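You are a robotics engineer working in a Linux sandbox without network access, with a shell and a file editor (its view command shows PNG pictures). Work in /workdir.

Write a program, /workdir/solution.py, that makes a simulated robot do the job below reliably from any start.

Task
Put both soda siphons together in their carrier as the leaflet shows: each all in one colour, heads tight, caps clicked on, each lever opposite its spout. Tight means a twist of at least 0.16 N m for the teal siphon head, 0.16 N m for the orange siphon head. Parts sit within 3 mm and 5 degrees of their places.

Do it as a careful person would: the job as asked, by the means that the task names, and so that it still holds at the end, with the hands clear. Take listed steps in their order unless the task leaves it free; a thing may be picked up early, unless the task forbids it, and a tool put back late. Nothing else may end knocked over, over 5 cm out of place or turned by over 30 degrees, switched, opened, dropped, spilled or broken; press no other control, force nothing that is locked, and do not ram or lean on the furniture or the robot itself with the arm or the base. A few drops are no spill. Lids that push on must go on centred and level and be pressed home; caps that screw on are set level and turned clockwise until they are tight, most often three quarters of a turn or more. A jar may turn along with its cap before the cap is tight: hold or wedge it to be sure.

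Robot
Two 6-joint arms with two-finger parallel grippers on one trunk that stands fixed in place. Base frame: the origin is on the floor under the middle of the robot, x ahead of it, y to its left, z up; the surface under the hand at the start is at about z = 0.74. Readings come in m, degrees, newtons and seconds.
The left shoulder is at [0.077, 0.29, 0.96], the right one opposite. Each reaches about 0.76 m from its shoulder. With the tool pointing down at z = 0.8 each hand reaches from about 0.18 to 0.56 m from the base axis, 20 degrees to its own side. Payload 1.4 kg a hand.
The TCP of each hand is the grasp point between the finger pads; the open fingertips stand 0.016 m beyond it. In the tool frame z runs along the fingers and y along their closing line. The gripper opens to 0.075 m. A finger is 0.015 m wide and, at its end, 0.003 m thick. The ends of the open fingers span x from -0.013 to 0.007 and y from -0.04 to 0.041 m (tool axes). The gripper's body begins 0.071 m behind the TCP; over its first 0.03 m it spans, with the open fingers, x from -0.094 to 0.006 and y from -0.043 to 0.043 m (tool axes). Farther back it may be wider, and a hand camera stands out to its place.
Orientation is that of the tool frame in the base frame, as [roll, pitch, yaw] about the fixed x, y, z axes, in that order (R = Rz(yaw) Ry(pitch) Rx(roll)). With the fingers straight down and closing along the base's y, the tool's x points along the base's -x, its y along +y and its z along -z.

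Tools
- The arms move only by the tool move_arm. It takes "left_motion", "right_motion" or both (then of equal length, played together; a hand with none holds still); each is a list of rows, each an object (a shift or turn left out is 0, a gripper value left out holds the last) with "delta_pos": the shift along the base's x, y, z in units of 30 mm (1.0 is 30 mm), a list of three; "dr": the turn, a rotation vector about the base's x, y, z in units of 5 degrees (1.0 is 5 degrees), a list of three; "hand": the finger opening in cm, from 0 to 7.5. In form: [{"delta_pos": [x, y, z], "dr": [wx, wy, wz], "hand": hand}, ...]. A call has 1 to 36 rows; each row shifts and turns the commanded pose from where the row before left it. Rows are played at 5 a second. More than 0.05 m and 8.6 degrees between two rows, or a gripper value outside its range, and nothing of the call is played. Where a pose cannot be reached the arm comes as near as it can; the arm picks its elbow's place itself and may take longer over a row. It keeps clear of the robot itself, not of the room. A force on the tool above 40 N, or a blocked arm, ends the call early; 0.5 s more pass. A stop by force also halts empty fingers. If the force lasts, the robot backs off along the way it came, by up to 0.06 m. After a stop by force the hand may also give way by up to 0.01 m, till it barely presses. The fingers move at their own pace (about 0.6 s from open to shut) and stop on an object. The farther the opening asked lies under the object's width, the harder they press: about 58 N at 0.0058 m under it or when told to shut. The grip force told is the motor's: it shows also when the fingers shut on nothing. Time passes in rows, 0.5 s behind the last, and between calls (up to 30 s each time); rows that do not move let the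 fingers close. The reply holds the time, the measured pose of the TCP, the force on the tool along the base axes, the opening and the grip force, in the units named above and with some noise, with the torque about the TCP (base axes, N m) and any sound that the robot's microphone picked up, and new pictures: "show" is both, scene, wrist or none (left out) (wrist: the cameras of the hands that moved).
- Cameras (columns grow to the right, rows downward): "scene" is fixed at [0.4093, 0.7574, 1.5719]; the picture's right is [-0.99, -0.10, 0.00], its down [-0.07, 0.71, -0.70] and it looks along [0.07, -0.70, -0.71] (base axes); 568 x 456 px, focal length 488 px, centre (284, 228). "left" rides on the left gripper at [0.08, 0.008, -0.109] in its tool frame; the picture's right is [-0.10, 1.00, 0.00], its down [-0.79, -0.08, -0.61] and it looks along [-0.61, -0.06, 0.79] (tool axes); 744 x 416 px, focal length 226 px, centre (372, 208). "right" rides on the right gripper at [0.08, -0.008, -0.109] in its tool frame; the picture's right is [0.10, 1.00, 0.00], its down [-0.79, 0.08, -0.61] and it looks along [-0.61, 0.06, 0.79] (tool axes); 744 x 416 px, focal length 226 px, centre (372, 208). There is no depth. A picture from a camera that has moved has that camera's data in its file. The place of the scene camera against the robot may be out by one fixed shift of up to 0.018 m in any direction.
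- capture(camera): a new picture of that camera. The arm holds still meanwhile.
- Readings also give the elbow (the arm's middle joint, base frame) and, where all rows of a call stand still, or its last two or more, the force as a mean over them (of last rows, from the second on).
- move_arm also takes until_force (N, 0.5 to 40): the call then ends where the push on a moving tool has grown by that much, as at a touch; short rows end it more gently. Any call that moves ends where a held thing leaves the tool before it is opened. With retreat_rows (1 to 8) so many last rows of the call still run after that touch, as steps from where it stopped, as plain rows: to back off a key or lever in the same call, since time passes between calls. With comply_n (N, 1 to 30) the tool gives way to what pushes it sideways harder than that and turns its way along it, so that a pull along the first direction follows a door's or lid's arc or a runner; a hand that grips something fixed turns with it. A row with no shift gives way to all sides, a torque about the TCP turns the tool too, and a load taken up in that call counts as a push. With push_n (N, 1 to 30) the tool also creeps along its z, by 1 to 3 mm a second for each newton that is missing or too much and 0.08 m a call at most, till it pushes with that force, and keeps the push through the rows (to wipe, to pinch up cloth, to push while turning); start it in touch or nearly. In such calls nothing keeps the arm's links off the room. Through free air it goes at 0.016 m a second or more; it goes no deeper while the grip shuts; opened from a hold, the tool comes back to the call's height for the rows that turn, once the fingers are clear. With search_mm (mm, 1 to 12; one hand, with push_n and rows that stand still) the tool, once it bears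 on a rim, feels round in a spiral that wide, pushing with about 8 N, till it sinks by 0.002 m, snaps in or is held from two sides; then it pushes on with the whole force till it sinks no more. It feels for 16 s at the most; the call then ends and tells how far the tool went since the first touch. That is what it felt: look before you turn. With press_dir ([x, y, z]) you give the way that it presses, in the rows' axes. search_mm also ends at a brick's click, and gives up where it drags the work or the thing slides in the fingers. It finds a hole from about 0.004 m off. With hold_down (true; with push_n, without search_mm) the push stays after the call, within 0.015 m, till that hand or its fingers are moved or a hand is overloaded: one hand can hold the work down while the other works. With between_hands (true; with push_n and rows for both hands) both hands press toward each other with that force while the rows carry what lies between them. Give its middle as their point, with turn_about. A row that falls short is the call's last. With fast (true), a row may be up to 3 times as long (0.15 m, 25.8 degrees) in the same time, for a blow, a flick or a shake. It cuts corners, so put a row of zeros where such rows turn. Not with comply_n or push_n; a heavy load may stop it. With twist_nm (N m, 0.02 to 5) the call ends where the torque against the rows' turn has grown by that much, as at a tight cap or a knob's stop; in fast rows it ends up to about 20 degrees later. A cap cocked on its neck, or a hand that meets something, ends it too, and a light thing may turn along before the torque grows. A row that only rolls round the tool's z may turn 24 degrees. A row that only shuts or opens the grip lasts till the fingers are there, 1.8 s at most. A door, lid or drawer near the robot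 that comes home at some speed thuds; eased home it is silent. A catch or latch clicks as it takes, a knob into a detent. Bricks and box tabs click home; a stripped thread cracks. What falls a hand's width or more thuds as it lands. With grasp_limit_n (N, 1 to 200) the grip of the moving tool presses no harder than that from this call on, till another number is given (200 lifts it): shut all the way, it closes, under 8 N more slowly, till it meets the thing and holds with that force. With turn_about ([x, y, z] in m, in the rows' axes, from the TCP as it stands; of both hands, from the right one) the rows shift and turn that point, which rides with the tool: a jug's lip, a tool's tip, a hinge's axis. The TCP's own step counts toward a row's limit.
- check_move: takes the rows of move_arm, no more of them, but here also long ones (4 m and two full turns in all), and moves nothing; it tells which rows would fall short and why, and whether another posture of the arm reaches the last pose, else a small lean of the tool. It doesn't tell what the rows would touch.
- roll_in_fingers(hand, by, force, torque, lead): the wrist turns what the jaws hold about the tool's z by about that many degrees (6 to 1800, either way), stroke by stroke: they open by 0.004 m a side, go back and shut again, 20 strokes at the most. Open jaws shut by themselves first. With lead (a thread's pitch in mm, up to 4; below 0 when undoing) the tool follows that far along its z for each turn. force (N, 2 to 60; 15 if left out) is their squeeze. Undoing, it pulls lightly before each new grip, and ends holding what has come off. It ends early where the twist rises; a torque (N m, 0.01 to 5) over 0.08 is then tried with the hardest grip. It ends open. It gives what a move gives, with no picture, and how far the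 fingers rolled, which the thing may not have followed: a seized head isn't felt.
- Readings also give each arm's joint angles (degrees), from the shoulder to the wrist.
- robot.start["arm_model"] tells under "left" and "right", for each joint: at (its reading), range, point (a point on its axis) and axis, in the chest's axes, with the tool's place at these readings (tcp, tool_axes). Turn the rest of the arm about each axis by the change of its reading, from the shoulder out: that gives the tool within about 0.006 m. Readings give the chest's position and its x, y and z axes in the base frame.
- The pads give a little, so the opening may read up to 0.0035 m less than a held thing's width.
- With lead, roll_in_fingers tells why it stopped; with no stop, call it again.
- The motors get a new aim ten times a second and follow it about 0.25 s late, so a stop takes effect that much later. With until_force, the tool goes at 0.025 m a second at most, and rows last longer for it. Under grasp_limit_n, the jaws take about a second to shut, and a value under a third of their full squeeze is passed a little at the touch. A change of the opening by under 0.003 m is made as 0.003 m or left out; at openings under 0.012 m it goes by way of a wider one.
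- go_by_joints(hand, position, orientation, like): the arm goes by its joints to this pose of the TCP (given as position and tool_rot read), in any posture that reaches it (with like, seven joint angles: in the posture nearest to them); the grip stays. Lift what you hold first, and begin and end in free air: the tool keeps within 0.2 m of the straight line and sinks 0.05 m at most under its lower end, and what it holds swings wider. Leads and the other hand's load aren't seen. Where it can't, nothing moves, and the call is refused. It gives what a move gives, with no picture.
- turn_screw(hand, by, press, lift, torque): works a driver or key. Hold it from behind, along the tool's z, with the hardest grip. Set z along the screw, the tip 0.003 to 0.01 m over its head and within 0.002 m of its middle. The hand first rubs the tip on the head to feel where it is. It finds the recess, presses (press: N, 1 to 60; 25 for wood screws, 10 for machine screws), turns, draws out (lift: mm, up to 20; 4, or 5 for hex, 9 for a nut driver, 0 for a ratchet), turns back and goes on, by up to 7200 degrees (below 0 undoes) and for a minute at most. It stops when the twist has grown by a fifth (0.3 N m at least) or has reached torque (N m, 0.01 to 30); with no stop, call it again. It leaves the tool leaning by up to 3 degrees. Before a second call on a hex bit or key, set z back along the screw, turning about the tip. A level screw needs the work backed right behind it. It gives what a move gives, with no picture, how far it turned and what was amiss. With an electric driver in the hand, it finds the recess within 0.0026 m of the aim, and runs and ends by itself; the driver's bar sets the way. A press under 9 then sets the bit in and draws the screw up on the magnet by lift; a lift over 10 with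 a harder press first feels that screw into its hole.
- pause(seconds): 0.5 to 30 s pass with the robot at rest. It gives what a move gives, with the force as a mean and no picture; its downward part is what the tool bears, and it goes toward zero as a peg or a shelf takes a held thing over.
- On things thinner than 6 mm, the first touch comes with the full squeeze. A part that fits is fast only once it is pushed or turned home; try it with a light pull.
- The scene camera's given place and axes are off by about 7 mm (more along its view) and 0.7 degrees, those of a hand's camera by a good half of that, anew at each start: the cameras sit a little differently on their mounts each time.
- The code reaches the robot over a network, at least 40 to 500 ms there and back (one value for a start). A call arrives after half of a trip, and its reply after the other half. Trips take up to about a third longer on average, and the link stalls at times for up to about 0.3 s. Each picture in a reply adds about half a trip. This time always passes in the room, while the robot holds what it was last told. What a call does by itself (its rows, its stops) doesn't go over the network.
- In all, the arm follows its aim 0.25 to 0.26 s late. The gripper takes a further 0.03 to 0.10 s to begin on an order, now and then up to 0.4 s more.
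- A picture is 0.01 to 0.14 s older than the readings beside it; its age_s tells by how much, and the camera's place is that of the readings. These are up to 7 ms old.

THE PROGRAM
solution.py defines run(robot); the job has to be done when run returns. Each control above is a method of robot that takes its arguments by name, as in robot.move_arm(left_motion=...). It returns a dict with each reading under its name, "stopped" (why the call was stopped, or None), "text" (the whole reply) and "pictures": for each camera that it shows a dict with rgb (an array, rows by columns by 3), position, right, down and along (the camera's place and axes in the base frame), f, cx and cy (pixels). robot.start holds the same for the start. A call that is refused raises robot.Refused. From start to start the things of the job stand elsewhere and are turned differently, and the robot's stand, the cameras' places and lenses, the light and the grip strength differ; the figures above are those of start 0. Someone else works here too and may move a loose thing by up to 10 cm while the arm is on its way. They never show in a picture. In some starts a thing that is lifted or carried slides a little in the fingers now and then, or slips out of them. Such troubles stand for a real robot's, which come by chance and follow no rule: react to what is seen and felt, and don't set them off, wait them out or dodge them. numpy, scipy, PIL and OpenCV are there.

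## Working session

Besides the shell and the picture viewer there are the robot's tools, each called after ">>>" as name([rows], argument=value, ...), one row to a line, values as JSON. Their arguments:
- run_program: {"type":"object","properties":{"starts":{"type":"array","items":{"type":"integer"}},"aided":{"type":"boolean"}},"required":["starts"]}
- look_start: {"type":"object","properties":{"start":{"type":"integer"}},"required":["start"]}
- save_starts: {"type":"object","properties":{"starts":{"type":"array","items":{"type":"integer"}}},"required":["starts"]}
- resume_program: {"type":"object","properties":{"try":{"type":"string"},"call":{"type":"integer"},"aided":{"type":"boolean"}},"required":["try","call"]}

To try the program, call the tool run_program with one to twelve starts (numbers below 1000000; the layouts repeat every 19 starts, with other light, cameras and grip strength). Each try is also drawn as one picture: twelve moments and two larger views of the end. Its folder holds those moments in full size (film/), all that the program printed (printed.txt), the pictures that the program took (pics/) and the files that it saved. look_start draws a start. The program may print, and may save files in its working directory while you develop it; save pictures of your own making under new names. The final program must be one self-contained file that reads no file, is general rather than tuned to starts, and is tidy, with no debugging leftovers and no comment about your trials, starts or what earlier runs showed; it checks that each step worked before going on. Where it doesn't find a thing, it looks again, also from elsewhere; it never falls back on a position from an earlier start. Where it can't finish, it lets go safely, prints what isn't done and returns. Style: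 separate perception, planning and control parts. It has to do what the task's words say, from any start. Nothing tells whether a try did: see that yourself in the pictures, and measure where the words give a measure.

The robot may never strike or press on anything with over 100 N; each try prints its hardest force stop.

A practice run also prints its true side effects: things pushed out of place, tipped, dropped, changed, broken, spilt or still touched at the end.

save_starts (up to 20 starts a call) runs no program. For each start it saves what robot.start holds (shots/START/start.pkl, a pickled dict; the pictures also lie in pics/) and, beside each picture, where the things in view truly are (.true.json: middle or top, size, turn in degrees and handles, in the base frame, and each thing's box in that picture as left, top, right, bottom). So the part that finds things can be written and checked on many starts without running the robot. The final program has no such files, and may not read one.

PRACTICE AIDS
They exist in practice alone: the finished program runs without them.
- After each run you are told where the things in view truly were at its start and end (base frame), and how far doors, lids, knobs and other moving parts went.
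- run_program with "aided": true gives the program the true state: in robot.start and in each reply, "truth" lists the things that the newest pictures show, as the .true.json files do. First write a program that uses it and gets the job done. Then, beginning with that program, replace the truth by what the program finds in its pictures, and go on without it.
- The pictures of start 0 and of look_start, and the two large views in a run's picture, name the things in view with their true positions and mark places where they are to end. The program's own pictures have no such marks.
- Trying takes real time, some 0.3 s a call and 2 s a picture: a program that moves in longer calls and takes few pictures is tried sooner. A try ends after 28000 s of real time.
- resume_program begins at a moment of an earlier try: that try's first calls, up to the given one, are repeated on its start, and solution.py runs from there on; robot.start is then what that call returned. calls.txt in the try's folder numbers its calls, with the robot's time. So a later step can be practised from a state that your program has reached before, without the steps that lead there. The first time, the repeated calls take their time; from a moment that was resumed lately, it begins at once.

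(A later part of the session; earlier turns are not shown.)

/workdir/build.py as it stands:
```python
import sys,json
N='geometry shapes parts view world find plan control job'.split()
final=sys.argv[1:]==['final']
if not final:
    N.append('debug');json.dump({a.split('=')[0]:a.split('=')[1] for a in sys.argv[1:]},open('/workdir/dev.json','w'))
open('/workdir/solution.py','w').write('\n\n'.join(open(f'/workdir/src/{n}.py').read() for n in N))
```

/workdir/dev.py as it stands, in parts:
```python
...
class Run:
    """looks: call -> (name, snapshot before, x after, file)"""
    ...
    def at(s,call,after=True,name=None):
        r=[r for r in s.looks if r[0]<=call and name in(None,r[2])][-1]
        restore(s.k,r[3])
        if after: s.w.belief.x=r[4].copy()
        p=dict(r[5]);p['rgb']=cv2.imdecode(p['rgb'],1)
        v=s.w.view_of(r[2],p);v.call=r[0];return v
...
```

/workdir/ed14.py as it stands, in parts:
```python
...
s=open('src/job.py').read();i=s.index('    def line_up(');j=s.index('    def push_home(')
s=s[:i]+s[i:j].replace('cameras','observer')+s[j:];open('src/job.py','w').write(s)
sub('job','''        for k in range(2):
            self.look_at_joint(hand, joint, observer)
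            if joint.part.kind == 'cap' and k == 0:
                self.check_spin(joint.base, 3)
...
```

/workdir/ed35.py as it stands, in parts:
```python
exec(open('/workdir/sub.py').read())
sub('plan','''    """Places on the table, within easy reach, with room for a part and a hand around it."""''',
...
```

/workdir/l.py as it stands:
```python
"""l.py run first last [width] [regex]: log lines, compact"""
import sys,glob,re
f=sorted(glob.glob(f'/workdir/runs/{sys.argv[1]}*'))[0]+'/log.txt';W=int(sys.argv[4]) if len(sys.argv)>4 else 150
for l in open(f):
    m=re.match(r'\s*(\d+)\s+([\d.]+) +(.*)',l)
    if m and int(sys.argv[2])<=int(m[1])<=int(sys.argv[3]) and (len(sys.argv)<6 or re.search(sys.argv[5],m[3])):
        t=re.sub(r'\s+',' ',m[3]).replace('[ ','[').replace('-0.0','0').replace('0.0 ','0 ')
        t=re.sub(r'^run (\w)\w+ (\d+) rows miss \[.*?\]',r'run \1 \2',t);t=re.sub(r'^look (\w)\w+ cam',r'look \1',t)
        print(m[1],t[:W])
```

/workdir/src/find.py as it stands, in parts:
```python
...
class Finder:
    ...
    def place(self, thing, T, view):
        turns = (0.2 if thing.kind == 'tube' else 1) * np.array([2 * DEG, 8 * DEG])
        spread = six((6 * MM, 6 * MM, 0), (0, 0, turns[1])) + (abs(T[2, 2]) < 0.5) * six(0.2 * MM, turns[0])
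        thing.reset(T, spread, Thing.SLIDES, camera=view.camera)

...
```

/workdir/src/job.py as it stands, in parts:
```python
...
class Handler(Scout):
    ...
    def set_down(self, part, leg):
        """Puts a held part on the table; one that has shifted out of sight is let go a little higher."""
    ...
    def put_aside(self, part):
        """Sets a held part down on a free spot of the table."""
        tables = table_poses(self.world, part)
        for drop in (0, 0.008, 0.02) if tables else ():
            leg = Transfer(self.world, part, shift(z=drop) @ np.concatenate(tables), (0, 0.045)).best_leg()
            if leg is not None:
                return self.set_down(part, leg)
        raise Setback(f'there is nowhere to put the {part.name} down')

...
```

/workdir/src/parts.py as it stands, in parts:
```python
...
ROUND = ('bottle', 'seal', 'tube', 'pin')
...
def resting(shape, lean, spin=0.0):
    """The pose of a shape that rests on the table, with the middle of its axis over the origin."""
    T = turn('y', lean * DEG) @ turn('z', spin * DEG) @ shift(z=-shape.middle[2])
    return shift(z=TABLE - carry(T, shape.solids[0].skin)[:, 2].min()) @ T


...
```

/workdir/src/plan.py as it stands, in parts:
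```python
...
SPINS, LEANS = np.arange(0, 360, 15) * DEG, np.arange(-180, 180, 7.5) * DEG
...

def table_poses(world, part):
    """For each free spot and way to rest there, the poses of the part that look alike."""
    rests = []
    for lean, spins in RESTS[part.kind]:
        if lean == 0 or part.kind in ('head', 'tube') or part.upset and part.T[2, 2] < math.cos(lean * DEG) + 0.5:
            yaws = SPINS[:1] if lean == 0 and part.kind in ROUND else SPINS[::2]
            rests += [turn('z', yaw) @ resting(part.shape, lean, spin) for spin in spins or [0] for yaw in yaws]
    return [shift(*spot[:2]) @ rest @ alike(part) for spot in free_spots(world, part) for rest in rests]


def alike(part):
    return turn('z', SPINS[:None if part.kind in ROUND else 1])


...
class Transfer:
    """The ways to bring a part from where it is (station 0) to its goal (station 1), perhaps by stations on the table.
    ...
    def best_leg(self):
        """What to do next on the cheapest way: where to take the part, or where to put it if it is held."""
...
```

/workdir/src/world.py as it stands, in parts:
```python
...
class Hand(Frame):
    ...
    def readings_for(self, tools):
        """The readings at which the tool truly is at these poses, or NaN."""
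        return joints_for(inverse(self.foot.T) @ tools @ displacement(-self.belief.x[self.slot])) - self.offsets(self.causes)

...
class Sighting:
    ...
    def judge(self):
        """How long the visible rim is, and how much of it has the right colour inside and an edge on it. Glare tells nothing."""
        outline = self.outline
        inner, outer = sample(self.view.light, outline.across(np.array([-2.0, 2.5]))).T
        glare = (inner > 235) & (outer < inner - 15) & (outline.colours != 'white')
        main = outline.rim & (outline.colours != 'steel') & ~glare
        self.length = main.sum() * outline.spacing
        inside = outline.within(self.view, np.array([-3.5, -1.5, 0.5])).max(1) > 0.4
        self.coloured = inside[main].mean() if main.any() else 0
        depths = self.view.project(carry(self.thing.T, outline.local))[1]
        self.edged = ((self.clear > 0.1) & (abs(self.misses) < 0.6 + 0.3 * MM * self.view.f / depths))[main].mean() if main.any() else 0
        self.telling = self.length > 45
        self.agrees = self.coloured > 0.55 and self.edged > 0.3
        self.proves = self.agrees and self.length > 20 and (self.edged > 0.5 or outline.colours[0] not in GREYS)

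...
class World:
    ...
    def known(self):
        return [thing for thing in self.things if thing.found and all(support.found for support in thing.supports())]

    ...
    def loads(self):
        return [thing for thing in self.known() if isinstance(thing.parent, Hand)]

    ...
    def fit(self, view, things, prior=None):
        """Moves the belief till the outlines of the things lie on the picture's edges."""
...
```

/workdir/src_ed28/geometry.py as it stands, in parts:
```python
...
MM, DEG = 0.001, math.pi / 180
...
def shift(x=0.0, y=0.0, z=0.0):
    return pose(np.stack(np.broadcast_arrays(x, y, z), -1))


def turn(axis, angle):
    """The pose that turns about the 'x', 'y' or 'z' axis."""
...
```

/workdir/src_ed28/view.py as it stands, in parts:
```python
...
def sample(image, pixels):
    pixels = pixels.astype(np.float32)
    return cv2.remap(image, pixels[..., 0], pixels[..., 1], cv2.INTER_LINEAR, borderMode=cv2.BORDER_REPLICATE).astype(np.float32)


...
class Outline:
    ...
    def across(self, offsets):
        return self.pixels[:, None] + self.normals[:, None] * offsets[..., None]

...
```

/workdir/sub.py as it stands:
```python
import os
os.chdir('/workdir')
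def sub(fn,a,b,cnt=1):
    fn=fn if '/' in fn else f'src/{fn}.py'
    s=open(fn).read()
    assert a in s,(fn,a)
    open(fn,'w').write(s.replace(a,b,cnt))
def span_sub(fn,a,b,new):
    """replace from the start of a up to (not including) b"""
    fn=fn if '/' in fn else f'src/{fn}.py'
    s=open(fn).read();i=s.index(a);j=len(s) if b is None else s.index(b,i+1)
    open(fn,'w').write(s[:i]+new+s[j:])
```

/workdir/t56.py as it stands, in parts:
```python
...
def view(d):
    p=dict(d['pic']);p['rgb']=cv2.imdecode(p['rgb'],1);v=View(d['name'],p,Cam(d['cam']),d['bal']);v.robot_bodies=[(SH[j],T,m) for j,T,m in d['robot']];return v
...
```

```bash
cd /workdir && cat > ed36.py <<'EOF'
exec(open('/workdir/sub.py').read())
sub('world','''and an edge on it. Glare tells nothing."""''','''and an edge on it.

        Glare and deep shade tell nothing.
        """''')
sub('world','''        inner, outer = sample(self.view.light, outline.across(np.array([-2.0, 2.5]))).T
        glare = (inner > 235) & (outer < inner - 15) & (outline.colours != 'white')
        main = outline.rim & (outline.colours != 'steel') & ~glare
''','''        sides = outline.across(np.array([-2.0, 2.5]))
        inner, outer = sample(self.view.light, sides).T
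        glare = (inner > 235) & (outer < inner - 15) & (outline.colours != 'white')
        shade = sample(self.view.rgb, sides).max((1, 2)) < 40
        main = outline.rim & (outline.colours != 'steel') & ~glare & ~shade
''')
sub('plan','''def table_poses(world, part):
    """For each free spot and way to rest there, the poses of the part that look alike."""''','''def table_poses(world, part, tipped=0):
    """For each free spot and way to rest there, the poses of the part that look alike; `tipped` by so many degrees toward how it leans now."""''')
sub('plan','''            rests += [turn('z', yaw) @ resting(part.shape, lean, spin) for spin in spins or [0] for yaw in yaws]''',
'''            lean += np.clip(part.lean / DEG - lean, -tipped, tipped)
            rests += [turn('z', yaw) @ resting(part.shape, lean, spin) for spin in spins or [0] for yaw in yaws]''')
sub('plan','''            yaws = SPINS[:1] if lean == 0 and part.kind in ROUND else SPINS[::2]''','''            yaws = SPINS[:1] if lean == tipped == 0 and part.kind in ROUND else SPINS[::2]''')
sub('job','''        """Sets a held part down on a free spot of the table."""
        tables = table_poses(self.world, part)
        for drop in (0, 0.008, 0.02) if tables else ():
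            leg = Transfer(self.world, part, shift(z=drop) @ np.concatenate(tables), (0, 0.045)).best_leg()
            if leg is not None:
                return self.set_down(part, leg)
''','''        """Sets a held part down on a free spot of the table; if the hold doesn't allow that, just above it or on its edge."""
        for drop, tipped in ((0, 0), (0.008, 0), (0.02, 0), (0.003, 20), (0.003, 40), (0.003, 90)):
            tables = table_poses(self.world, part, tipped)
            leg = Transfer(self.world, part, shift(z=drop) @ np.concatenate(tables), (0, 0.045)).best_leg() if tables else None
            if leg is not None:
                return self.set_down(part, leg)
''')
EOF
cp -r src src_ed35 && python3 ed36.py && cat > t105.py <<'EOF'
exec(open('/workdir/dev.py').read())
for name in ('039_start21','039_start26'):
    r=Run(name);c=[int(l.split()[0]) for l in open(f'runs/{name}/log.txt') if 'nowhere to put' in l][0]
    r.at(c);w=r.w;p=w.loads()[0];h=p.parent
    for drop,tipped in ((0.003,20),(0.003,40),(0.003,90)):
        t0=time.time();tables=table_poses(w,p,tipped)
        leg=Transfer(w,p,shift(z=drop)@np.concatenate(tables),(0,0.045)).best_leg()
        print(name,tipped,leg and (leg.place[:3,3],leg.place[:3,2],np.round(leg.hand.readings_for(leg.tool)/DEG)),time.time()-t0)
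r=Run('039_start19')
for c in (274,279,292,307,311):
    v=r.at(c,False);w=r.w
    S=w.fit(v,[t for t in w.known() if t is not w.leaflet])
    print(c,[(t.name,f'len {s.length:.0f} col {s.coloured:.2f} edged {s.edged:.2f}') for t,s in S.items() if t.kind=='head'])
EOF
python3 t105.py
```

```text
039_start21 20 (array([ 0.3 , -0.08,  0.75]), array([-0.  , -0.93,  0.38]), array([-17.,  30., 138.,  26.,  43., -68.])) 0.1586301326751709
039_start21 40 (array([ 0.27, -0.18,  0.75]), array([ 0.37, -0.64,  0.67]), array([-13.,  26., 113.,  55.,  19., -46.])) 0.1756730079650879
039_start21 90 (array([ 0.39, -0.11,  0.74]), array([0.14, 0.08, 0.99]), array([31., 25., 93., 45.,  0., -3.])) 0.19275999069213867
039_start26 20 (array([ 0.3 , -0.28,  0.75]), array([-0.  , -0.93,  0.38]), array([-47.,  43., 104.,  59.,  24., -36.])) 0.09317183494567871
039_start26 40 (array([ 0.27, -0.4 ,  0.75]), array([0.37, 0.64, 0.67]), array([ 13.,  22., 115.,  53., -11.,  47.])) 0.14188075065612793
039_start26 90 (array([ 0.39, -0.11,  0.74]), array([0.13, 0.08, 0.99]), array([ 31.,  19., 104.,  33.,   1.,   1.])) 0.154707670211792
274 [('teal head', 'len 247 col 0.92 edged 0.43')]
279 [('teal head', 'len 210 col 0.74 edged 0.41')]
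292 [('teal head', 'len 272 col 0.92 edged 0.30')]
307 [('teal head', 'len 245 col 0.80 edged 0.73')]
311 [('teal head', 'len 215 col 0.76 edged 0.65')]
```

```bash
cd /workdir && cat > ed37.py <<'EOF'
exec(open('/workdir/sub.py').read())
sub('job','''            if leg is not None:
                return self.set_down(part, leg)
''','''            if leg is not None:
                self.set_down(part, leg)
                part.missed = tipped > 0
                return
''')
EOF
python3 ed37.py && python3 build.py final && python3 lint.py | grep -v "unused local"; python3 build.py cap=5400
```

```text
never read: []
unknown attrs: []
2758 lines; longest 154
```

>>> run_program(starts=[400,401,402,403,404,406,407,408,409,411,413,415])

```text
start 400: the program ran to its end; ended at 1516 s after 821 calls; force stops 0; side effects: none; picture: runs/040_start400/film.png
truly, at the start (base frame, m): teal siphon bottle middle [0.526, 0.494, 0.817], turned 115.0 degrees; rubber neck seal middle [0.458, 0.333, 0.747], turned -131.0 degrees; dip tube middle [0.599, -0.089, 0.819], turned -98.0 degrees; brass valve pin middle [0.387, -0.023, 0.756], turned -84.0 degrees; orange siphon bottle middle [0.337, 0.138, 0.817], turned -58.0 degrees; rubber neck seal middle [0.405, 0.263, 0.747], turned 148.0 degrees; dip tube middle [0.59, -0.153, 0.819], turned -98.0 degrees; brass valve pin middle [0.498, 0.24, 0.756], turned -63.0 degrees; teal siphon head middle [0.481, 0.023, 0.756], turned 12.0 degrees; teal lever cap middle [0.482, 0.118, 0.754], turned -131.0 degrees; orange siphon head middle [0.283, -0.196, 0.756], turned -145.0 degrees; orange lever cap middle [0.413, -0.092, 0.754], turned 161.0 degrees; siphon carrier middle [0.6, 0.17, 0.762], turned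 -90.0 degrees
truly, at the end (base frame, m): teal siphon bottle middle [0.599, 0.233, 0.829], turned -142.0 degrees; orange siphon bottle middle [0.599, 0.109, 0.829], turned 33.0 degrees; teal siphon head middle [0.584, 0.234, 0.925], turned -91.0 degrees; teal lever cap middle [0.614, 0.233, 0.957], turned -91.0 degrees; orange siphon head middle [0.583, 0.109, 0.925], turned -90.0 degrees; orange lever cap middle [0.614, 0.109, 0.957], turned -90.0 degrees
leave: 821 calls, 1516 s, real 2630 s, cpu 98 s, 338 MB

start 401: the program ran to its end; ended at 1519 s after 848 calls; force stops 0; side effects: none; picture: runs/040_start401/film.png
truly, at the start (base frame, m): teal siphon bottle middle [0.41, 0.137, 0.817], turned 29.0 degrees; rubber neck seal middle [0.279, -0.048, 0.747], turned 179.0 degrees; dip tube middle [0.438, -0.241, 0.819], turned -94.0 degrees; brass valve pin middle [0.566, -0.286, 0.756], turned -85.0 degrees; orange siphon bottle middle [0.628, 0.259, 0.817], turned 171.0 degrees; rubber neck seal middle [0.255, 0.195, 0.747], turned -103.0 degrees; dip tube middle [0.433, -0.305, 0.819], turned -94.0 degrees; brass valve pin middle [0.611, -0.312, 0.756], turned -25.0 degrees; teal siphon head middle [0.438, -0.394, 0.756], turned 9.0 degrees; teal lever cap middle [0.336, -0.254, 0.754], turned 14.0 degrees; orange siphon head middle [0.301, -0.406, 0.756], turned -91.0 degrees; orange lever cap middle [0.469, -0.488, 0.754], turned -168.0 degrees; tube stand middle [0.435, -0.273, 0.769], turned -94.0 degrees; siphon carrier middle [0.55, -0.08, 0.762], turned -90.0 degrees
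truly, at the end (base frame, m): teal siphon bottle middle [0.549, -0.017, 0.829], turned 100.0 degrees; orange siphon bottle middle [0.549, -0.141, 0.829], turned -127.0 degrees; teal siphon head middle [0.533, -0.017, 0.925], turned -91.0 degrees; teal lever cap middle [0.563, -0.017, 0.957], turned -91.0 degrees; orange siphon head middle [0.533, -0.141, 0.925], turned -90.0 degrees; orange lever cap middle [0.563, -0.141, 0.957], turned -90.0 degrees; tube stand middle [0.436, -0.273, 0.769], turned -94.0 degrees
Setback: the orange cap isn't where it was
leave: 848 calls, 1519 s, real 2682 s, cpu 126 s, 350 MB

start 402: the program ran to its end; ended at 1947 s after 965 calls; force stops 0; side effects: none; picture: runs/040_start402/film.png
truly, at the start (base frame, m): teal siphon bottle middle [0.405, 0.448, 0.817], turned 5.0 degrees; rubber neck seal middle [0.539, 0.252, 0.747], turned -95.0 degrees; dip tube middle [0.504, -0.126, 0.819], turned -89.0 degrees; brass valve pin middle [0.434, 0.305, 0.756], turned 40.0 degrees; orange siphon bottle middle [0.377, 0.141, 0.817], turned -118.0 degrees; rubber neck seal middle [0.654, -0.139, 0.747], turned -45.0 degrees; dip tube middle [0.505, -0.19, 0.819], turned -89.0 degrees; brass valve pin middle [0.479, -0.062, 0.756], turned 176.0 degrees; teal siphon head middle [0.601, -0.28, 0.756], turned 86.0 degrees; teal lever cap middle [0.442, 0.022, 0.754], turned -153.0 degrees; orange siphon head middle [0.778, -0.176, 0.756], turned 141.0 degrees; orange lever cap middle [0.475, -0.296, 0.754], turned 141.0 degrees; tube stand middle [0.505, -0.158, 0.769], turned -89.0 degrees; siphon carrier middle [0.6, 0.07, 0.762], turned -90.0 degrees
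truly, at the end (base frame, m): teal siphon bottle middle [0.601, 0.133, 0.829], turned 103.0 degrees; orange siphon bottle middle [0.599, 0.008, 0.829], turned 30.0 degrees; teal siphon head middle [0.585, 0.133, 0.925], turned -90.0 degrees; teal lever cap middle [0.616, 0.133, 0.957], turned -91.0 degrees; orange siphon head middle [0.584, 0.008, 0.925], turned -90.0 degrees; orange lever cap middle [0.614, 0.008, 0.957], turned -90.0 degrees
leave: 965 calls, 1947 s, real 3340 s, cpu 186 s, 380 MB

start 403: the program ran to its end; ended at 1388 s after 792 calls; force stops 0; side effects: none; picture: runs/040_start403/film.png
truly, at the start (base frame, m): teal siphon bottle middle [0.426, 0.13, 0.817], turned 154.0 degrees; rubber neck seal middle [0.472, 0.248, 0.747], turned -75.0 degrees; dip tube middle [0.468, -0.203, 0.819], turned -81.0 degrees; brass valve pin middle [0.284, -0.326, 0.756], turned -143.0 degrees; orange siphon bottle middle [0.597, 0.193, 0.817], turned -86.0 degrees; rubber neck seal middle [0.403, -0.125, 0.747], turned 164.0 degrees; dip tube middle [0.478, -0.266, 0.819], turned -81.0 degrees; brass valve pin middle [0.321, -0.104, 0.756], turned 125.0 degrees; teal siphon head middle [0.281, -0.191, 0.756], turned -138.0 degrees; teal lever cap middle [0.411, -0.016, 0.754], turned -11.0 degrees; orange siphon head middle [0.506, -0.535, 0.756], turned -70.0 degrees; orange lever cap middle [0.577, -0.334, 0.754], turned -132.0 degrees; tube stand middle [0.473, -0.235, 0.769], turned -81.0 degrees; siphon carrier middle [0.55, -0.03, 0.762], turned -90.0 degrees
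truly, at the end (base frame, m): teal siphon bottle middle [0.55, 0.033, 0.829], turned -116.0 degrees; orange siphon bottle middle [0.549, -0.091, 0.829], turned -85.0 degrees; teal lever cap middle [0.564, 0.033, 0.957], turned -90.0 degrees; orange siphon head middle [0.533, -0.092, 0.925], turned -89.0 degrees; orange lever cap middle [0.563, -0.091, 0.957], turned -89.0 degrees; tube stand middle [0.474, -0.235, 0.769], turned -80.0 degrees
leave: 792 calls, 1388 s, real 2509 s, cpu 120 s, 348 MB

start 404: the program ran to its end; ended at 1559 s after 934 calls; force stops 0; side effects: none; picture: runs/040_start404/film.png
truly, at the start (base frame, m): teal siphon bottle middle [0.321, 0.178, 0.817], turned 81.0 degrees; rubber neck seal middle [0.62, 0.263, 0.747], turned -106.0 degrees; dip tube middle [0.486, -0.11, 0.819], turned -90.0 degrees; brass valve pin middle [0.51, 0.122, 0.756], turned -146.0 degrees; orange siphon bottle middle [0.499, 0.335, 0.817], turned -110.0 degrees; rubber neck seal middle [0.493, 0.244, 0.747], turned 115.0 degrees; dip tube middle [0.486, -0.174, 0.819], turned -90.0 degrees; brass valve pin middle [0.525, -0.266, 0.756], turned -128.0 degrees; teal siphon head middle [0.384, -0.197, 0.756], turned 138.0 degrees; teal lever cap middle [0.644, -0.152, 0.754], turned -108.0 degrees; orange siphon head middle [0.468, -0.327, 0.756], turned -176.0 degrees; orange lever cap middle [0.471, 0.037, 0.754], turned 43.0 degrees; siphon carrier middle [0.6, 0.07, 0.762], turned -90.0 degrees; tube stand middle [0.486, -0.142, 0.769], turned -90.0 degrees
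truly, at the end (base frame, m): teal siphon bottle middle [0.6, 0.133, 0.829], turned 113.0 degrees; orange siphon bottle middle [0.6, 0.009, 0.829], turned -64.0 degrees; teal siphon head middle [0.584, 0.134, 0.925], turned -91.0 degrees; teal lever cap middle [0.614, 0.133, 0.957], turned -90.0 degrees; orange siphon head middle [0.584, 0.01, 0.925], turned -92.0 degrees; orange lever cap middle [0.614, 0.009, 0.957], turned -92.0 degrees
Setback: stopped in row 8 (left hand): the held thing left the tool; the commanded pose is now the measured one
Setback: stopped in row 8 (right hand): the held thing left the tool; the commanded pose is now the measured one
leave: 934 calls, 1559 s, real 2929 s, cpu 141 s, 353 MB

start 406: the program ran to its end; ended at 254 s after 118 calls; force stops 0; side effects: soda bottle0 is still touched; picture: runs/040_start406/film.png
truly, at the start (base frame, m): teal siphon bottle middle [0.661, 0.285, 0.817], turned 161.0 degrees; rubber neck seal middle [0.42, 0.181, 0.747], turned 4.0 degrees; dip tube middle [0.453, -0.297, 0.819], turned -79.0 degrees; brass valve pin middle [0.397, -0.212, 0.756], turned -176.0 degrees; orange siphon bottle middle [0.377, 0.267, 0.817], turned 59.0 degrees; rubber neck seal middle [0.469, 0.107, 0.747], turned 71.0 degrees; dip tube middle [0.465, -0.36, 0.819], turned -79.0 degrees; brass valve pin middle [0.513, 0.159, 0.756], turned -99.0 degrees; teal siphon head middle [0.399, -0.451, 0.756], turned 67.0 degrees; teal lever cap middle [0.639, -0.373, 0.754], turned -109.0 degrees; orange siphon head middle [0.287, -0.202, 0.756], turned 140.0 degrees; orange lever cap middle [0.639, -0.464, 0.754], turned 30.0 degrees; tube stand middle [0.459, -0.328, 0.769], turned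 -79.0 degrees; siphon carrier middle [0.55, -0.08, 0.762], turned -90.0 degrees
truly, at the end (base frame, m): teal siphon bottle middle [0.308, 0.446, 1.047], turned 95.0 degrees; rubber neck seal middle [0.42, 0.181, 0.747], turned 4.0 degrees; dip tube middle [0.453, -0.297, 0.819], turned -79.0 degrees; orange siphon bottle middle [0.377, 0.267, 0.817], turned 59.0 degrees; rubber neck seal middle [0.469, 0.107, 0.747], turned 71.0 degrees; dip tube middle [0.465, -0.36, 0.819], turned -79.0 degrees; brass valve pin middle [0.513, 0.159, 0.756], turned -99.0 degrees; teal siphon head middle [0.399, -0.451, 0.756], turned 67.0 degrees; teal lever cap middle [0.639, -0.373, 0.754], turned -109.0 degrees; orange lever cap middle [0.639, -0.464, 0.754], turned 30.0 degrees; tube stand middle [0.459, -0.328, 0.769], turned -79.0 degrees
Setback: stopped in row 10 (left hand): the held thing left the tool; the commanded pose is now the measured one
Setback: the teal bottle isn't where it was
Setback: the teal bottle isn't where it was
Setback: the left hand finds no free way
Setback: the left hand finds no free way
Setback: the left hand finds no free way
Setback: the left hand finds no free way
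Setback: the left hand finds no free way
Not done: fitting the bottle of the teal siphon
Not done: fitting the bottle of the orange siphon
Not done: fitting the seal of the teal siphon
Not done: fitting the seal of the orange siphon
Not done: fitting the tube of the teal siphon
Not done: fitting the tube of the orange siphon
Not done: fitting the head of the teal siphon
Not done: tightening the head of the teal siphon
Not done: turning the spout to the front of the teal siphon
Not done: fitting the head of the orange siphon
Not done: tightening the head of the orange siphon
Not done: turning the spout to the front of the orange siphon
Not done: fitting the pin of the teal siphon
Not done: fitting the pin of the orange siphon
Not done: fitting the cap of the teal siphon
Not done: fitting the cap of the orange siphon
leave: 118 calls, 254 s, real 446 s, cpu 41 s, 413 MB

start 407: the program ran to its end; ended at 1902 s after 984 calls; force stops 0; side effects: none; picture: runs/040_start407/film.png
truly, at the start (base frame, m): teal siphon bottle middle [0.444, 0.383, 0.817], turned -128.0 degrees; rubber neck seal middle [0.431, 0.067, 0.747], turned 159.0 degrees; dip tube middle [0.492, -0.031, 0.819], turned -84.0 degrees; brass valve pin middle [0.505, 0.022, 0.756], turned 135.0 degrees; orange siphon bottle middle [0.428, 0.239, 0.817], turned -142.0 degrees; rubber neck seal middle [0.636, 0.414, 0.747], turned -61.0 degrees; dip tube middle [0.498, -0.095, 0.819], turned -84.0 degrees; brass valve pin middle [0.427, 0.114, 0.756], turned -59.0 degrees; teal siphon head middle [0.485, -0.205, 0.756], turned 117.0 degrees; teal lever cap middle [0.576, -0.34, 0.754], turned -112.0 degrees; orange siphon head middle [0.635, -0.007, 0.756], turned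 -180.0 degrees; orange lever cap middle [0.646, -0.131, 0.754], turned 66.0 degrees; tube stand middle [0.495, -0.063, 0.769], turned -84.0 degrees; siphon carrier middle [0.6, 0.17, 0.762], turned -90.0 degrees
truly, at the end (base frame, m): teal siphon bottle middle [0.599, 0.233, 0.829], turned -69.0 degrees; orange siphon bottle middle [0.598, 0.108, 0.829], turned -13.0 degrees; teal siphon head middle [0.584, 0.233, 0.925], turned -90.0 degrees; teal lever cap middle [0.614, 0.233, 0.957], turned -91.0 degrees; orange siphon head middle [0.583, 0.108, 0.925], turned -89.0 degrees; orange lever cap middle [0.613, 0.108, 0.957], turned -89.0 degrees
Setback: the orange head isn't where it was
leave: 984 calls, 1902 s, real 3327 s, cpu 158 s, 425 MB

start 408: the program ran to its end; ended at 1814 s after 952 calls; force stops 0; side effects: none; picture: runs/040_start408/film.png
truly, at the start (base frame, m): teal siphon bottle middle [0.367, 0.195, 0.817], turned 176.0 degrees; rubber neck seal middle [0.5, 0.16, 0.747], turned -10.0 degrees; dip tube middle [0.494, -0.119, 0.819], turned -92.0 degrees; brass valve pin middle [0.487, 0.043, 0.756], turned 86.0 degrees; orange siphon bottle middle [0.61, 0.33, 0.817], turned -28.0 degrees; rubber neck seal middle [0.386, 0.413, 0.747], turned -69.0 degrees; dip tube middle [0.492, -0.183, 0.819], turned -92.0 degrees; brass valve pin middle [0.562, -0.146, 0.756], turned -77.0 degrees; teal siphon head middle [0.614, -0.264, 0.756], turned -165.0 degrees; teal lever cap middle [0.433, -0.04, 0.754], turned -70.0 degrees; orange siphon head middle [0.55, -0.38, 0.756], turned -56.0 degrees; orange lever cap middle [0.319, -0.149, 0.754], turned 114.0 degrees; siphon carrier middle [0.6, 0.07, 0.762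], turned -90.0 degrees; tube stand middle [0.493, -0.151, 0.769], turned -92.0 degrees
truly, at the end (base frame, m): teal siphon bottle middle [0.601, 0.133, 0.829], turned -138.0 degrees; orange siphon bottle middle [0.6, 0.009, 0.829], turned 98.0 degrees; teal siphon head middle [0.586, 0.133, 0.925], turned -89.0 degrees; teal lever cap middle [0.616, 0.133, 0.957], turned -89.0 degrees; orange siphon head middle [0.584, 0.007, 0.925], turned -80.0 degrees; orange lever cap middle [0.608, -0.003, 0.957], turned -147.0 degrees
leave: 952 calls, 1814 s, real 3112 s, cpu 132 s, 353 MB

start 409: the program ran to its end; ended at 1523 s after 882 calls; force stops 0; side effects: none; picture: runs/040_start409/film.png
truly, at the start (base frame, m): teal siphon bottle middle [0.422, 0.138, 0.817], turned 77.0 degrees; rubber neck seal middle [0.582, 0.268, 0.747], turned -115.0 degrees; dip tube middle [0.534, -0.316, 0.819], turned -93.0 degrees; brass valve pin middle [0.459, -0.034, 0.756], turned 42.0 degrees; orange siphon bottle middle [0.565, 0.139, 0.817], turned 4.0 degrees; rubber neck seal middle [0.452, 0.219, 0.747], turned -75.0 degrees; dip tube middle [0.531, -0.38, 0.819], turned -93.0 degrees; brass valve pin middle [0.436, -0.163, 0.756], turned 53.0 degrees; teal siphon head middle [0.765, -0.343, 0.756], turned -57.0 degrees; teal lever cap middle [0.451, -0.105, 0.754], turned -73.0 degrees; orange siphon head middle [0.405, -0.252, 0.756], turned 29.0 degrees; orange lever cap middle [0.483, -0.489, 0.754], turned 5.0 degrees; tube stand middle [0.532, -0.348, 0.769], turned -93.0 degrees; siphon carrier middle [0.6, -0.08, 0.762], turned -90.0 degrees
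truly, at the end (base frame, m): teal siphon bottle middle [0.599, -0.019, 0.829], turned 62.0 degrees; orange siphon bottle middle [0.6, -0.14, 0.829], turned 76.0 degrees; teal siphon head middle [0.583, -0.018, 0.925], turned -91.0 degrees; teal lever cap middle [0.613, -0.019, 0.957], turned -91.0 degrees; orange siphon head middle [0.585, -0.14, 0.925], turned -91.0 degrees; orange lever cap middle [0.615, -0.141, 0.957], turned -91.0 degrees; tube stand middle [0.532, -0.348, 0.769], turned -93.0 degrees
Setback: the orange cap isn't where it was
leave: 882 calls, 1523 s, real 2712 s, cpu 122 s, 345 MB

start 411: the program ran to its end; ended at 1857 s after 887 calls; force stops 0; side effects: none; picture: runs/040_start411/film.png
truly, at the start (base frame, m): teal siphon bottle middle [0.486, 0.554, 0.817], turned -39.0 degrees; rubber neck seal middle [0.561, 0.254, 0.747], turned -50.0 degrees; dip tube middle [0.506, -0.145, 0.819], turned -111.0 degrees; brass valve pin middle [0.37, -0.001, 0.756], turned 61.0 degrees; orange siphon bottle middle [0.362, 0.144, 0.817], turned -17.0 degrees; rubber neck seal middle [0.305, 0.028, 0.747], turned 114.0 degrees; dip tube middle [0.482, -0.205, 0.819], turned -111.0 degrees; brass valve pin middle [0.44, 0.241, 0.756], turned -8.0 degrees; teal siphon head middle [0.676, -0.139, 0.756], turned -5.0 degrees; teal lever cap middle [0.477, -0.345, 0.754], turned 38.0 degrees; orange siphon head middle [0.715, -0.311, 0.756], turned 60.0 degrees; orange lever cap middle [0.478, 0.01, 0.754], turned 9.0 degrees; tube stand middle [0.494, -0.175, 0.769], turned -111.0 degrees; siphon carrier middle [0.6, 0.07, 0.762], turned -90.0 degrees
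truly, at the end (base frame, m): teal siphon bottle middle [0.6, 0.133, 0.829], turned 10.0 degrees; orange siphon bottle middle [0.599, 0.009, 0.829], turned 102.0 degrees; teal siphon head middle [0.585, 0.133, 0.925], turned -89.0 degrees; teal lever cap middle [0.615, 0.134, 0.957], turned -89.0 degrees; orange siphon head middle [0.584, 0.009, 0.925], turned -90.0 degrees; orange lever cap middle [0.614, 0.009, 0.957], turned -90.0 degrees; tube stand middle [0.494, -0.175, 0.769], turned -111.0 degrees
leave: 887 calls, 1857 s, real 3240 s, cpu 143 s, 349 MB

start 413: the program ran to its end; ended at 1840 s after 1043 calls; force stops 0; side effects: none; picture: runs/040_start413/film.png
truly, at the start (base frame, m): teal siphon bottle middle [0.387, 0.267, 0.817], turned -144.0 degrees; rubber neck seal middle [0.512, 0.048, 0.747], turned -26.0 degrees; dip tube middle [0.515, -0.305, 0.819], turned -77.0 degrees; brass valve pin middle [0.395, -0.373, 0.756], turned -103.0 degrees; orange siphon bottle middle [0.703, 0.208, 0.817], turned -178.0 degrees; rubber neck seal middle [0.352, 0.084, 0.747], turned 3.0 degrees; dip tube middle [0.529, -0.368, 0.819], turned -77.0 degrees; brass valve pin middle [0.449, -0.056, 0.756], turned 130.0 degrees; teal siphon head middle [0.417, -0.607, 0.756], turned -110.0 degrees; teal lever cap middle [0.474, -0.223, 0.754], turned -171.0 degrees; orange siphon head middle [0.318, -0.309, 0.756], turned -139.0 degrees; orange lever cap middle [0.761, -0.51, 0.754], turned -36.0 degrees; tube stand middle [0.522, -0.336, 0.769], turned -77.0 degrees; siphon carrier middle [0.6, -0.13, 0.762], turned -90.0 degrees
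truly, at the end (base frame, m): teal siphon bottle middle [0.599, -0.068, 0.829], turned -179.0 degrees; orange siphon bottle middle [0.599, -0.194, 0.829], turned -104.0 degrees; teal siphon head middle [0.583, -0.068, 0.925], turned -90.0 degrees; teal lever cap middle [0.613, -0.069, 0.957], turned -91.0 degrees; orange siphon head middle [0.584, -0.193, 0.925], turned -90.0 degrees; orange lever cap middle [0.614, -0.194, 0.957], turned -91.0 degrees; tube stand middle [0.522, -0.336, 0.769], turned -77.0 degrees; red flavour sign middle [0.265, 0.755, 0.766], turned -90.0 degrees
Setback: the white tube doesn't go in
leave: 1043 calls, 1840 s, real 3286 s, cpu 139 s, 361 MB

start 415: the program ran to its end; ended at 1838 s after 895 calls; force stops 0; side effects: none; picture: runs/040_start415/film.png
truly, at the start (base frame, m): teal siphon bottle middle [0.509, 0.421, 0.817], turned 168.0 degrees; rubber neck seal middle [0.551, 0.192, 0.747], turned -74.0 degrees; dip tube middle [0.516, -0.208, 0.819], turned -76.0 degrees; brass valve pin middle [0.312, -0.162, 0.756], turned 95.0 degrees; orange siphon bottle middle [0.401, 0.183, 0.817], turned 56.0 degrees; rubber neck seal middle [0.426, 0.068, 0.747], turned -18.0 degrees; dip tube middle [0.532, -0.27, 0.819], turned -76.0 degrees; brass valve pin middle [0.395, -0.117, 0.756], turned 134.0 degrees; teal siphon head middle [0.305, -0.381, 0.756], turned -130.0 degrees; teal lever cap middle [0.385, -0.031, 0.754], turned 104.0 degrees; orange siphon head middle [0.634, -0.335, 0.756], turned 5.0 degrees; orange lever cap middle [0.64, -0.166, 0.754], turned 19.0 degrees; siphon carrier middle [0.6, 0.02, 0.762], turned -90.0 degrees; tube stand middle [0.524, -0.239, 0.769], turned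 -76.0 degrees
truly, at the end (base frame, m): teal siphon bottle middle [0.6, 0.082, 0.829], turned -88.0 degrees; orange siphon bottle middle [0.599, -0.041, 0.829], turned 131.0 degrees; teal siphon head middle [0.584, 0.082, 0.925], turned -90.0 degrees; teal lever cap middle [0.614, 0.082, 0.957], turned -90.0 degrees; orange siphon head middle [0.584, -0.041, 0.925], turned -91.0 degrees; orange lever cap middle [0.614, -0.041, 0.957], turned -90.0 degrees; tube stand middle [0.524, -0.239, 0.769], turned -76.0 degrees
leave: 895 calls, 1837 s, real 3209 s, cpu 298 s, 350 MB
```

```bash
cd /workdir; python3 l.py 040_start406 28 118 170 | grep -v "^[0-9]* \(trial\|trim\|watch\)" | cut -c1-200 | head -120
```

```text
29 run l 21 [-1.2 -1.9 -3.8 -0.1 0.3 -0.7]
30 look l 1.0mm 0.06deg tbottle:325/99^1.5
31 run l 6 [-0.9 0.8 -3.1 0 0.3 -0.1]
32 look l 1.0mm 0.10deg tbottle:384/99^1.1
34 fingers (0, 40) 29.6
35 TEXT ['stopped in row 10 (left hand): the held thing left the tool; the commanded pose is now the measured one']
37 SETBACK stopped in row 10 (left hand): the held thing left the tool; the commanded pose is now the measured one
37 STEP fit teal bottle
37 recover 
39 fingers (np.float64(0.0476),) 47.5
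39 search teal bottle
40 look s 0.2mm 0.01deg wcarrier:185/97 obottle:164/99 wtube:38/99 wtube:30/99 ocap:39/99 rseal:54/99 bpin:45/99
41 look l 0.0mm 0.00deg 
42 look r 1.7mm 0.17deg wcarrier:201/98 bstand:117/99^1.2 wtube:153/99^1.1 wtube:153/97^1.1 thead:56/97^1.6 tcap:46/98 ocap:48/99^1.1
42 find teal bottle ['0.61/90', '0.56/90', '0.49/90', '0.47/90', '0.45/90', '0.44/90', '0.41/90'] [0.69 0.31 0.78]
42 take_anyhow teal bottle
42 take teal bottle left lean 155 at [0.7 0.31 0.78] q [-2. 75. 48. -4. 29. 18.]
45 run l 12 [-1.2 -1.1 -2.0 -0.3 0.1 -0.1]
46 look l 0.4mm 0.02deg tbottle:493/99^1.2
47 run l 4 [0.3 -0.4 0.9 -0.1 0 0.1]
48 look l 0.2mm 0.01deg tbottle:601/99
54 look l 2.3mm 0.15deg tbottle:623/99^3.7
58 fingers (0, 7) 73.3
58 draw_in 
59 run l 5 [-2.9 1.2 -6.4 0.2 1.1 0.0]
60 run l 5 [-2.3 -0.1 -5.9 0.1 0.9 -0.1]
61 look l 0.0mm 0.00deg tbottle:685/99^2.5
61 set_down teal bottle left lean 156 at [0.34 0.02 0.78] q [-41. 37. 137. -59. -20. -6.]
64 run l 32 [-2.3 3.5 -6.3 1.0 0.9 0.2]
65 look l 2.9mm 0.37deg wcarrier:615/99^4.7 tbottle:702/99 ohead:192/98^4.1
66 run l 4 [-1.8 3.7 -3.7 0.9 0.9 0.1]
67 look l 1.1mm 0.16deg wcarrier:519/99^1.8 tbottle:649/99 ohead:84/99^1.6
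69 fingers (0.0893,) 73.3
70 run l 5 [-5.7 4.2 -11.1 1.6 1.8 -0.1]
71 look l 0.8mm 0.14deg wcarrier:609/99^1.4 ohead:164/86^1.2 MISSED:teal bottle MISSED:white tube MISSED:white tube
71 SETBACK the teal bottle isn't where it was
71 STEP fit teal bottle
71 recover 
73 run l 2 [-4.9 3.6 -8.6 1.3 1.6 -0.1]
73 search teal bottle
74 look s 3.4mm 0.04deg wcarrier:364/99 tbottle:36/77^25.9 obottle:164/99 bstand:130/99 wtube:46/99 wtube:81/99 thead:90/98 tcap:44/99 ocap:39/99 rseal:54/99 bpin:45/99 MISS
75 look l 0.8mm 0.15deg wcarrier:819/87^1.3 ohead:90/98^1.5 MISSED:teal bottle MISSED:white tube MISSED:white tube
76 look r 0.4mm 0.03deg wcarrier:209/98 bstand:116/99 wtube:156/99 wtube:150/98 thead:54/98 tcap:46/99 ocap:50/99 MISSED:teal bottle
76 find teal bottle ['0.32/90', '0.28/90', '0.26/90', '0.26/0', '0.24/90'] [0.34 01 0.78]
76 take teal bottle right lean 52 at [0.34 04 0.74] q [41. -0. 147. -20. 4. 3.]
78 park left
79 run l 30 [-2.1 -3.0 -5.0 -0.8 0.9 -0.1]
80 run r 22 [-1.2 -0.4 -2.1 -0.2 0.3 0.1]
81 look r 3.2mm 0.28deg wcarrier:637/99^4.0 obottle:220/99^5.1 rseal:74/99^5.0 MISSED:teal bottle
81 SETBACK the teal bottle isn't where it was
81 STEP fit teal bottle
81 recover 
82 search teal bottle
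83 look s 0.1mm 0.00deg wcarrier:364/98 obottle:156/77 bstand:63/99 wtube:46/99 wtube:80/99 tcap:44/99 ocap:39/99 rseal:54/99 bpin:45/99 MISSED:teal bottle
84 look l 0.0mm 0.00deg MISSED:teal bottle
85 look r 0.3mm 0.06deg wcarrier:588/99 obottle:219/99 rseal:72/99 MISSED:teal bottle
85 find teal bottle [] None
86 run r 7 [-1.1 -0.5 -1.9 -0.3 0.2 -0.2]
87 look r 1.0mm 0.11deg wcarrier:670/99^1.3 obottle:104/99^1.4 rseal:51/98^1.4 rseal:57/98^1.4 bpin:34/99^1.4
87 find teal bottle [] None
88 run r 13 [-0.8 -0.9 -0.8 -0.5 0.3 0.0]
89 look r 1.6mm 0.16deg wcarrier:399/98 obottle:386/99^1.3 bstand:278/99 wtube:156/99 wtube:156/99 thead:207/98 ohead:161/99^1.0 tcap:60/99 ocap:42/99 rseal:86/99^1.1 rseal:
89 find teal bottle [] None
90 run r 5 [-0.6 -0.6 -0.8 -0.2 0.1 0.2]
91 look r 1.1mm 0.13deg wcarrier:370/98 obottle:342/98 bstand:225/99 wtube:128/98 wtube:132/98 thead:201/98 ohead:230/98 tcap:50/99 ocap:33/87 rseal:108/99 rseal:82/97 bpin:
91 find teal bottle [] None
92 run r 12 [-0.5 -0.2 -0.1 0 0 -0.1]
93 look r 0.6mm 0.07deg wcarrier:695/99^1.0 obottle:83/99^1.0 rseal:60/98^1.1 rseal:52/99^1.1 bpin:30/99^1.1
93 find teal bottle [] None
94 run r 11 [-1.1 0 -0.5 0 0.1 0.1]
95 look r 0.6mm 0.15deg wcarrier:574/98^1.2 bstand:222/99 wtube:174/99 wtube:176/99 thead:33/99 tcap:68/99 ocap:56/99 rseal:51/99^1.6 bpin:87/99^1.6
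95 find teal bottle [] None
96 run r 15 [0.4 -0.3 0.9 0 -0.1 0.0]
97 look r 0.2mm 0.07deg ocap:90/99
97 find teal bottle [] None
98 run r 11 [0.4 -0.5 0.5 -0.1 0.1 -0.1]
99 look r 1.2mm 0.10deg wcarrier:569/97^1.8 bstand:219/99^1.7 wtube:105/99^1.7 wtube:116/99^1.7 thead:137/98^1.7 tcap:36/99^1.9 ocap:39/99^1.9 bpin:64/99^1.7
99 find teal bottle [] None
99 park right
100 run r 8 [0.1 -0.6 0.8 0.1 -0.1 -0.2]
101 run l 23 [0.3 -2.1 -3.6 -0.1 0.7 0.3]
102 look l 0.4mm 0.12deg wcarrier:411/86 rseal:92/99 rseal:72/98 bpin:69/99 MISSED:orange head
102 find teal bottle ['0.56/0', '0.48/90', '0.47/90', '0.47/90'] [0.19 0.06 0.74]
102 take teal bottle left lean 60 at [0.15 -0. 0.78] q [-21. 29. 139. 28. -32. 87.]
104 park right
104 SETBACK the left hand finds no free way
104 STEP fit teal bottle
104 recover 
105 take teal bottle left lean 60 at [0.15 -0. 0.78] q [-21. 29. 139. 28. -32. 87.]
107 park right
107 SETBACK the left hand finds no free way
107 STEP fit teal bottle
107 recover 
108 take teal bottle left lean 60 at [0.15 -0. 0.78] q [-21. 29. 139. 28. -32. 87.]
110 park right
110 SETBACK the left hand finds no free way
110 STEP fit teal bottle
110 recover 
111 take teal bottle left lean 60 at [0.15 -0. 0.78] q [-21. 29. 139. 28. -32. 87.]
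113 park right
113 SETBACK the left hand finds no free way
113 STEP fit teal bottle
113 recover 
114 take teal bottle left lean 60 at [0.15 -0. 0.78] q [-21. 29. 139. 28. -32. 87.]
116 park right
116 SETBACK the left hand finds no free way
116 STEP leave
116 recover 
117 park left
118 run l 23 [-3.9 -2.5 -7.1 -0.9 1.6 0.1]
118 park right
118 END 11:02:19
```

```bash
cd /workdir && grep -n "STEP" runs/040_start408/log.txt | cut -c1-80; python3 l.py 040_start408 560 952 170 "RESPUN|STEP|STROKE|take |set_down|OFFSET|entered|home|confirm|TEXT|line_up|fingers" | tail -75
```

```text
2:   0    0.0 STEP survey
80:  26   55.3 STEP clear_the_way
81:  26   55.3 STEP fit teal bottle
124:  62  125.6 STEP fit orange bottle
167:  99  180.5 STEP fit red seal
211: 140  247.8 STEP fit red seal
253: 182  323.9 STEP fit white tube
303: 223  393.7 STEP fit white tube
353: 267  466.7 STEP fit teal head
395: 305  533.0 STEP tighten teal head
486: 435  814.2 STEP face_front teal head
531: 466  876.0 STEP fit orange head
596: 529 1003.1 STEP tighten orange head
687: 652 1286.5 STEP face_front orange head
736: 691 1373.8 STEP fit brass pin
790: 760 1478.1 STEP fit brass pin
838: 809 1551.5 STEP fit teal cap
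897: 851 1632.7 STEP fit orange cap
1007: 950 1798.5 STEP leave
778 line_up right q [31. 40. 57. 26. -2. -1.]
781 OFFSET [0.1 -1.2 26.0 -0.2 0.5 0.0] +- [0.2 0.2 0.2 0.4 0.5 0.2]
793 OFFSET [0.3 0.7 24.6 0.2 0.9 0] +- [0.2 0.2 0.2 0.3 0.5 0.2]
797 OFFSET [-0.3 -0.3 23.9 0.2 1.5 0] +- [0.2 0.2 0.2 0.3 0.4 0.2]
803 OFFSET [-0.3 -0.2 12.6 -0.7 1.4 0.0] +- [0.3 0.2 0.2 0.4 0.6 0.2]
803 entered [-0.3 -0.2 12.6 -0.7 1.4 0.0]
803 push_home 
805 home [0.2 1.4 0.4 0.4 0.2 0]
806 fingers (0.0304,) 30.4
807 confirm 
809 confirmed True [0.2 0.5 -0.3 -0.4 0 0.0] []
809 STEP fit teal cap
812 RESPUN teal cap 2.3 now -71.1 True []
812 take teal cap left lean 45 at [0.41 05 0.74] q [-53. 47. 96. 7. 34. 47.]
822 fingers (0, 25) 32.8
829 line_up left q [-17. 34. 63. 37. -1. -0.]
832 RESPUN teal head 0.2 now -90.3 True []
832 RESPUN teal cap 0 now -90.5 False []
832 OFFSET [1.2 -1.2 14.8 0 -0.1 -0.2] +- [0.3 0.2 0.2 0.3 0.4 0.2]
838 RESPUN teal head -0.1 now -90.4 True []
838 RESPUN teal cap 0 now -89.6 False []
838 OFFSET [0.2 0.2 12.7 0.7 -0.7 0.7] +- [0.2 0.2 0.1 0.3 0.4 0.2]
844 RESPUN teal head 0.1 now -90.2 True []
844 RESPUN teal cap 0 now -89.7 False []
844 OFFSET [0.3 0 1.5 0.3 -1.5 0.5] +- [0.2 0.1 0.1 0.3 0.4 0.1]
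844 entered [0.3 0 1.5 0.3 -1.5 0.5]
844 push_home 
845 fingers (0, 50) 32.8
846 TEXT ['heard: snap']
847 home [-1.8 -0.8 0 0.1 -1.2 0.5]
848 fingers (0.0488,) 48.8
849 confirm 
851 confirmed True [0 -0.1 0.1 -0.2 0.1 0.5] []
851 RESPUN teal cap -0.1 now -89.9 False []
851 STEP fit orange cap
854 RESPUN orange cap 0.6 now 114.1 True []
854 take orange cap right lean 0 at [0.32 -0.15 0.74] q [28. 35. 114. 30. -0. -17.]
863 fingers (0, 25) 32.8
865 set_down orange cap right lean 0 at [0.33 0.01 0.74] q [56. 46. 92. 40. 0. 81.]
873 fingers (0.0488,) 48.8
878 RESPUN orange cap -0.4 now -120.7 True []
878 take orange cap left lean 52 at [0.32 0. 0.74] q [-49. 31. 147. -53. 1. 1.]
888 fingers (0, 25) 32.8
895 line_up left q [-31. 40. 59. 27. 9. 6.]
898 RESPUN orange head 11.7 now -80.8 True []
898 RESPUN orange cap 0 now -92.7 False []
898 OFFSET [2.4 -1.1 15.3 -0.3 0 -11.9] +- [0.2 0.2 0.1 0.3 0.4 0.2]
901 RESPUN orange head 0.2 now -80.5 True []
901 RESPUN orange cap 0 now -81.0 False []
901 OFFSET [0.9 -0.7 19.8 -0.2 -0.5 -0.4] +- [0.2 0.2 0.1 0.2 0.4 0.2]
907 RESPUN orange head -0.2 now -80.8 True []
907 RESPUN orange cap 67.1 now -13.4 False []
907 OFFSET [-0.1 0.1 14.2 0.9 -0.3 67.4] +- [0.2 0.3 0.1 0.4 0.3 0.2]
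919 RESPUN orange head 0 now -80.8 True []
919 RESPUN orange cap 0 now -80.2 False []
919 OFFSET [0.2 -1.6 9.3 -1.0 0.2 0.5] +- [0.1 0.3 0.1 0.4 0.3 0.2]
935 RESPUN orange head 0 now -80.8 False []
935 RESPUN orange cap 0 now -81.3 False []
935 OFFSET [-0.5 0.3 17.0 0.1 1.8 -0.5] +- [0.1 0.3 0.1 0.4 0.2 0.1]
938 RESPUN orange head 0 now -80.8 False []
938 RESPUN orange cap 0 now -80.8 False []
938 OFFSET [-0.3 -0.1 13.2 -0.1 1.0 0] +- [0.1 0.3 0.1 0.4 0.2 0.1]
943 RESPUN orange head 0 now -80.7 False []
943 RESPUN orange cap 0 now -80.8 False []
943 OFFSET [0.7 -1.2 1.2 -1.0 -0.1 0] +- [0.1 0.3 0.1 0.4 0.2 0.1]
943 entered [0.7 -1.2 1.2 -1.0 -0.1 0]
943 push_home 
944 fingers (0, 50) 32.4
945 TEXT ['heard: snap']
946 home [0.5 -1.8 -0.2 -1.1 -0.1 0.1]
947 fingers (0.0484,) 48.4
948 confirm 
950 confirmed True [-0.1 0.1 0.1 0.1 0 0.1] []
950 RESPUN orange cap 0 now -80.6 False []
950 STEP leave
```

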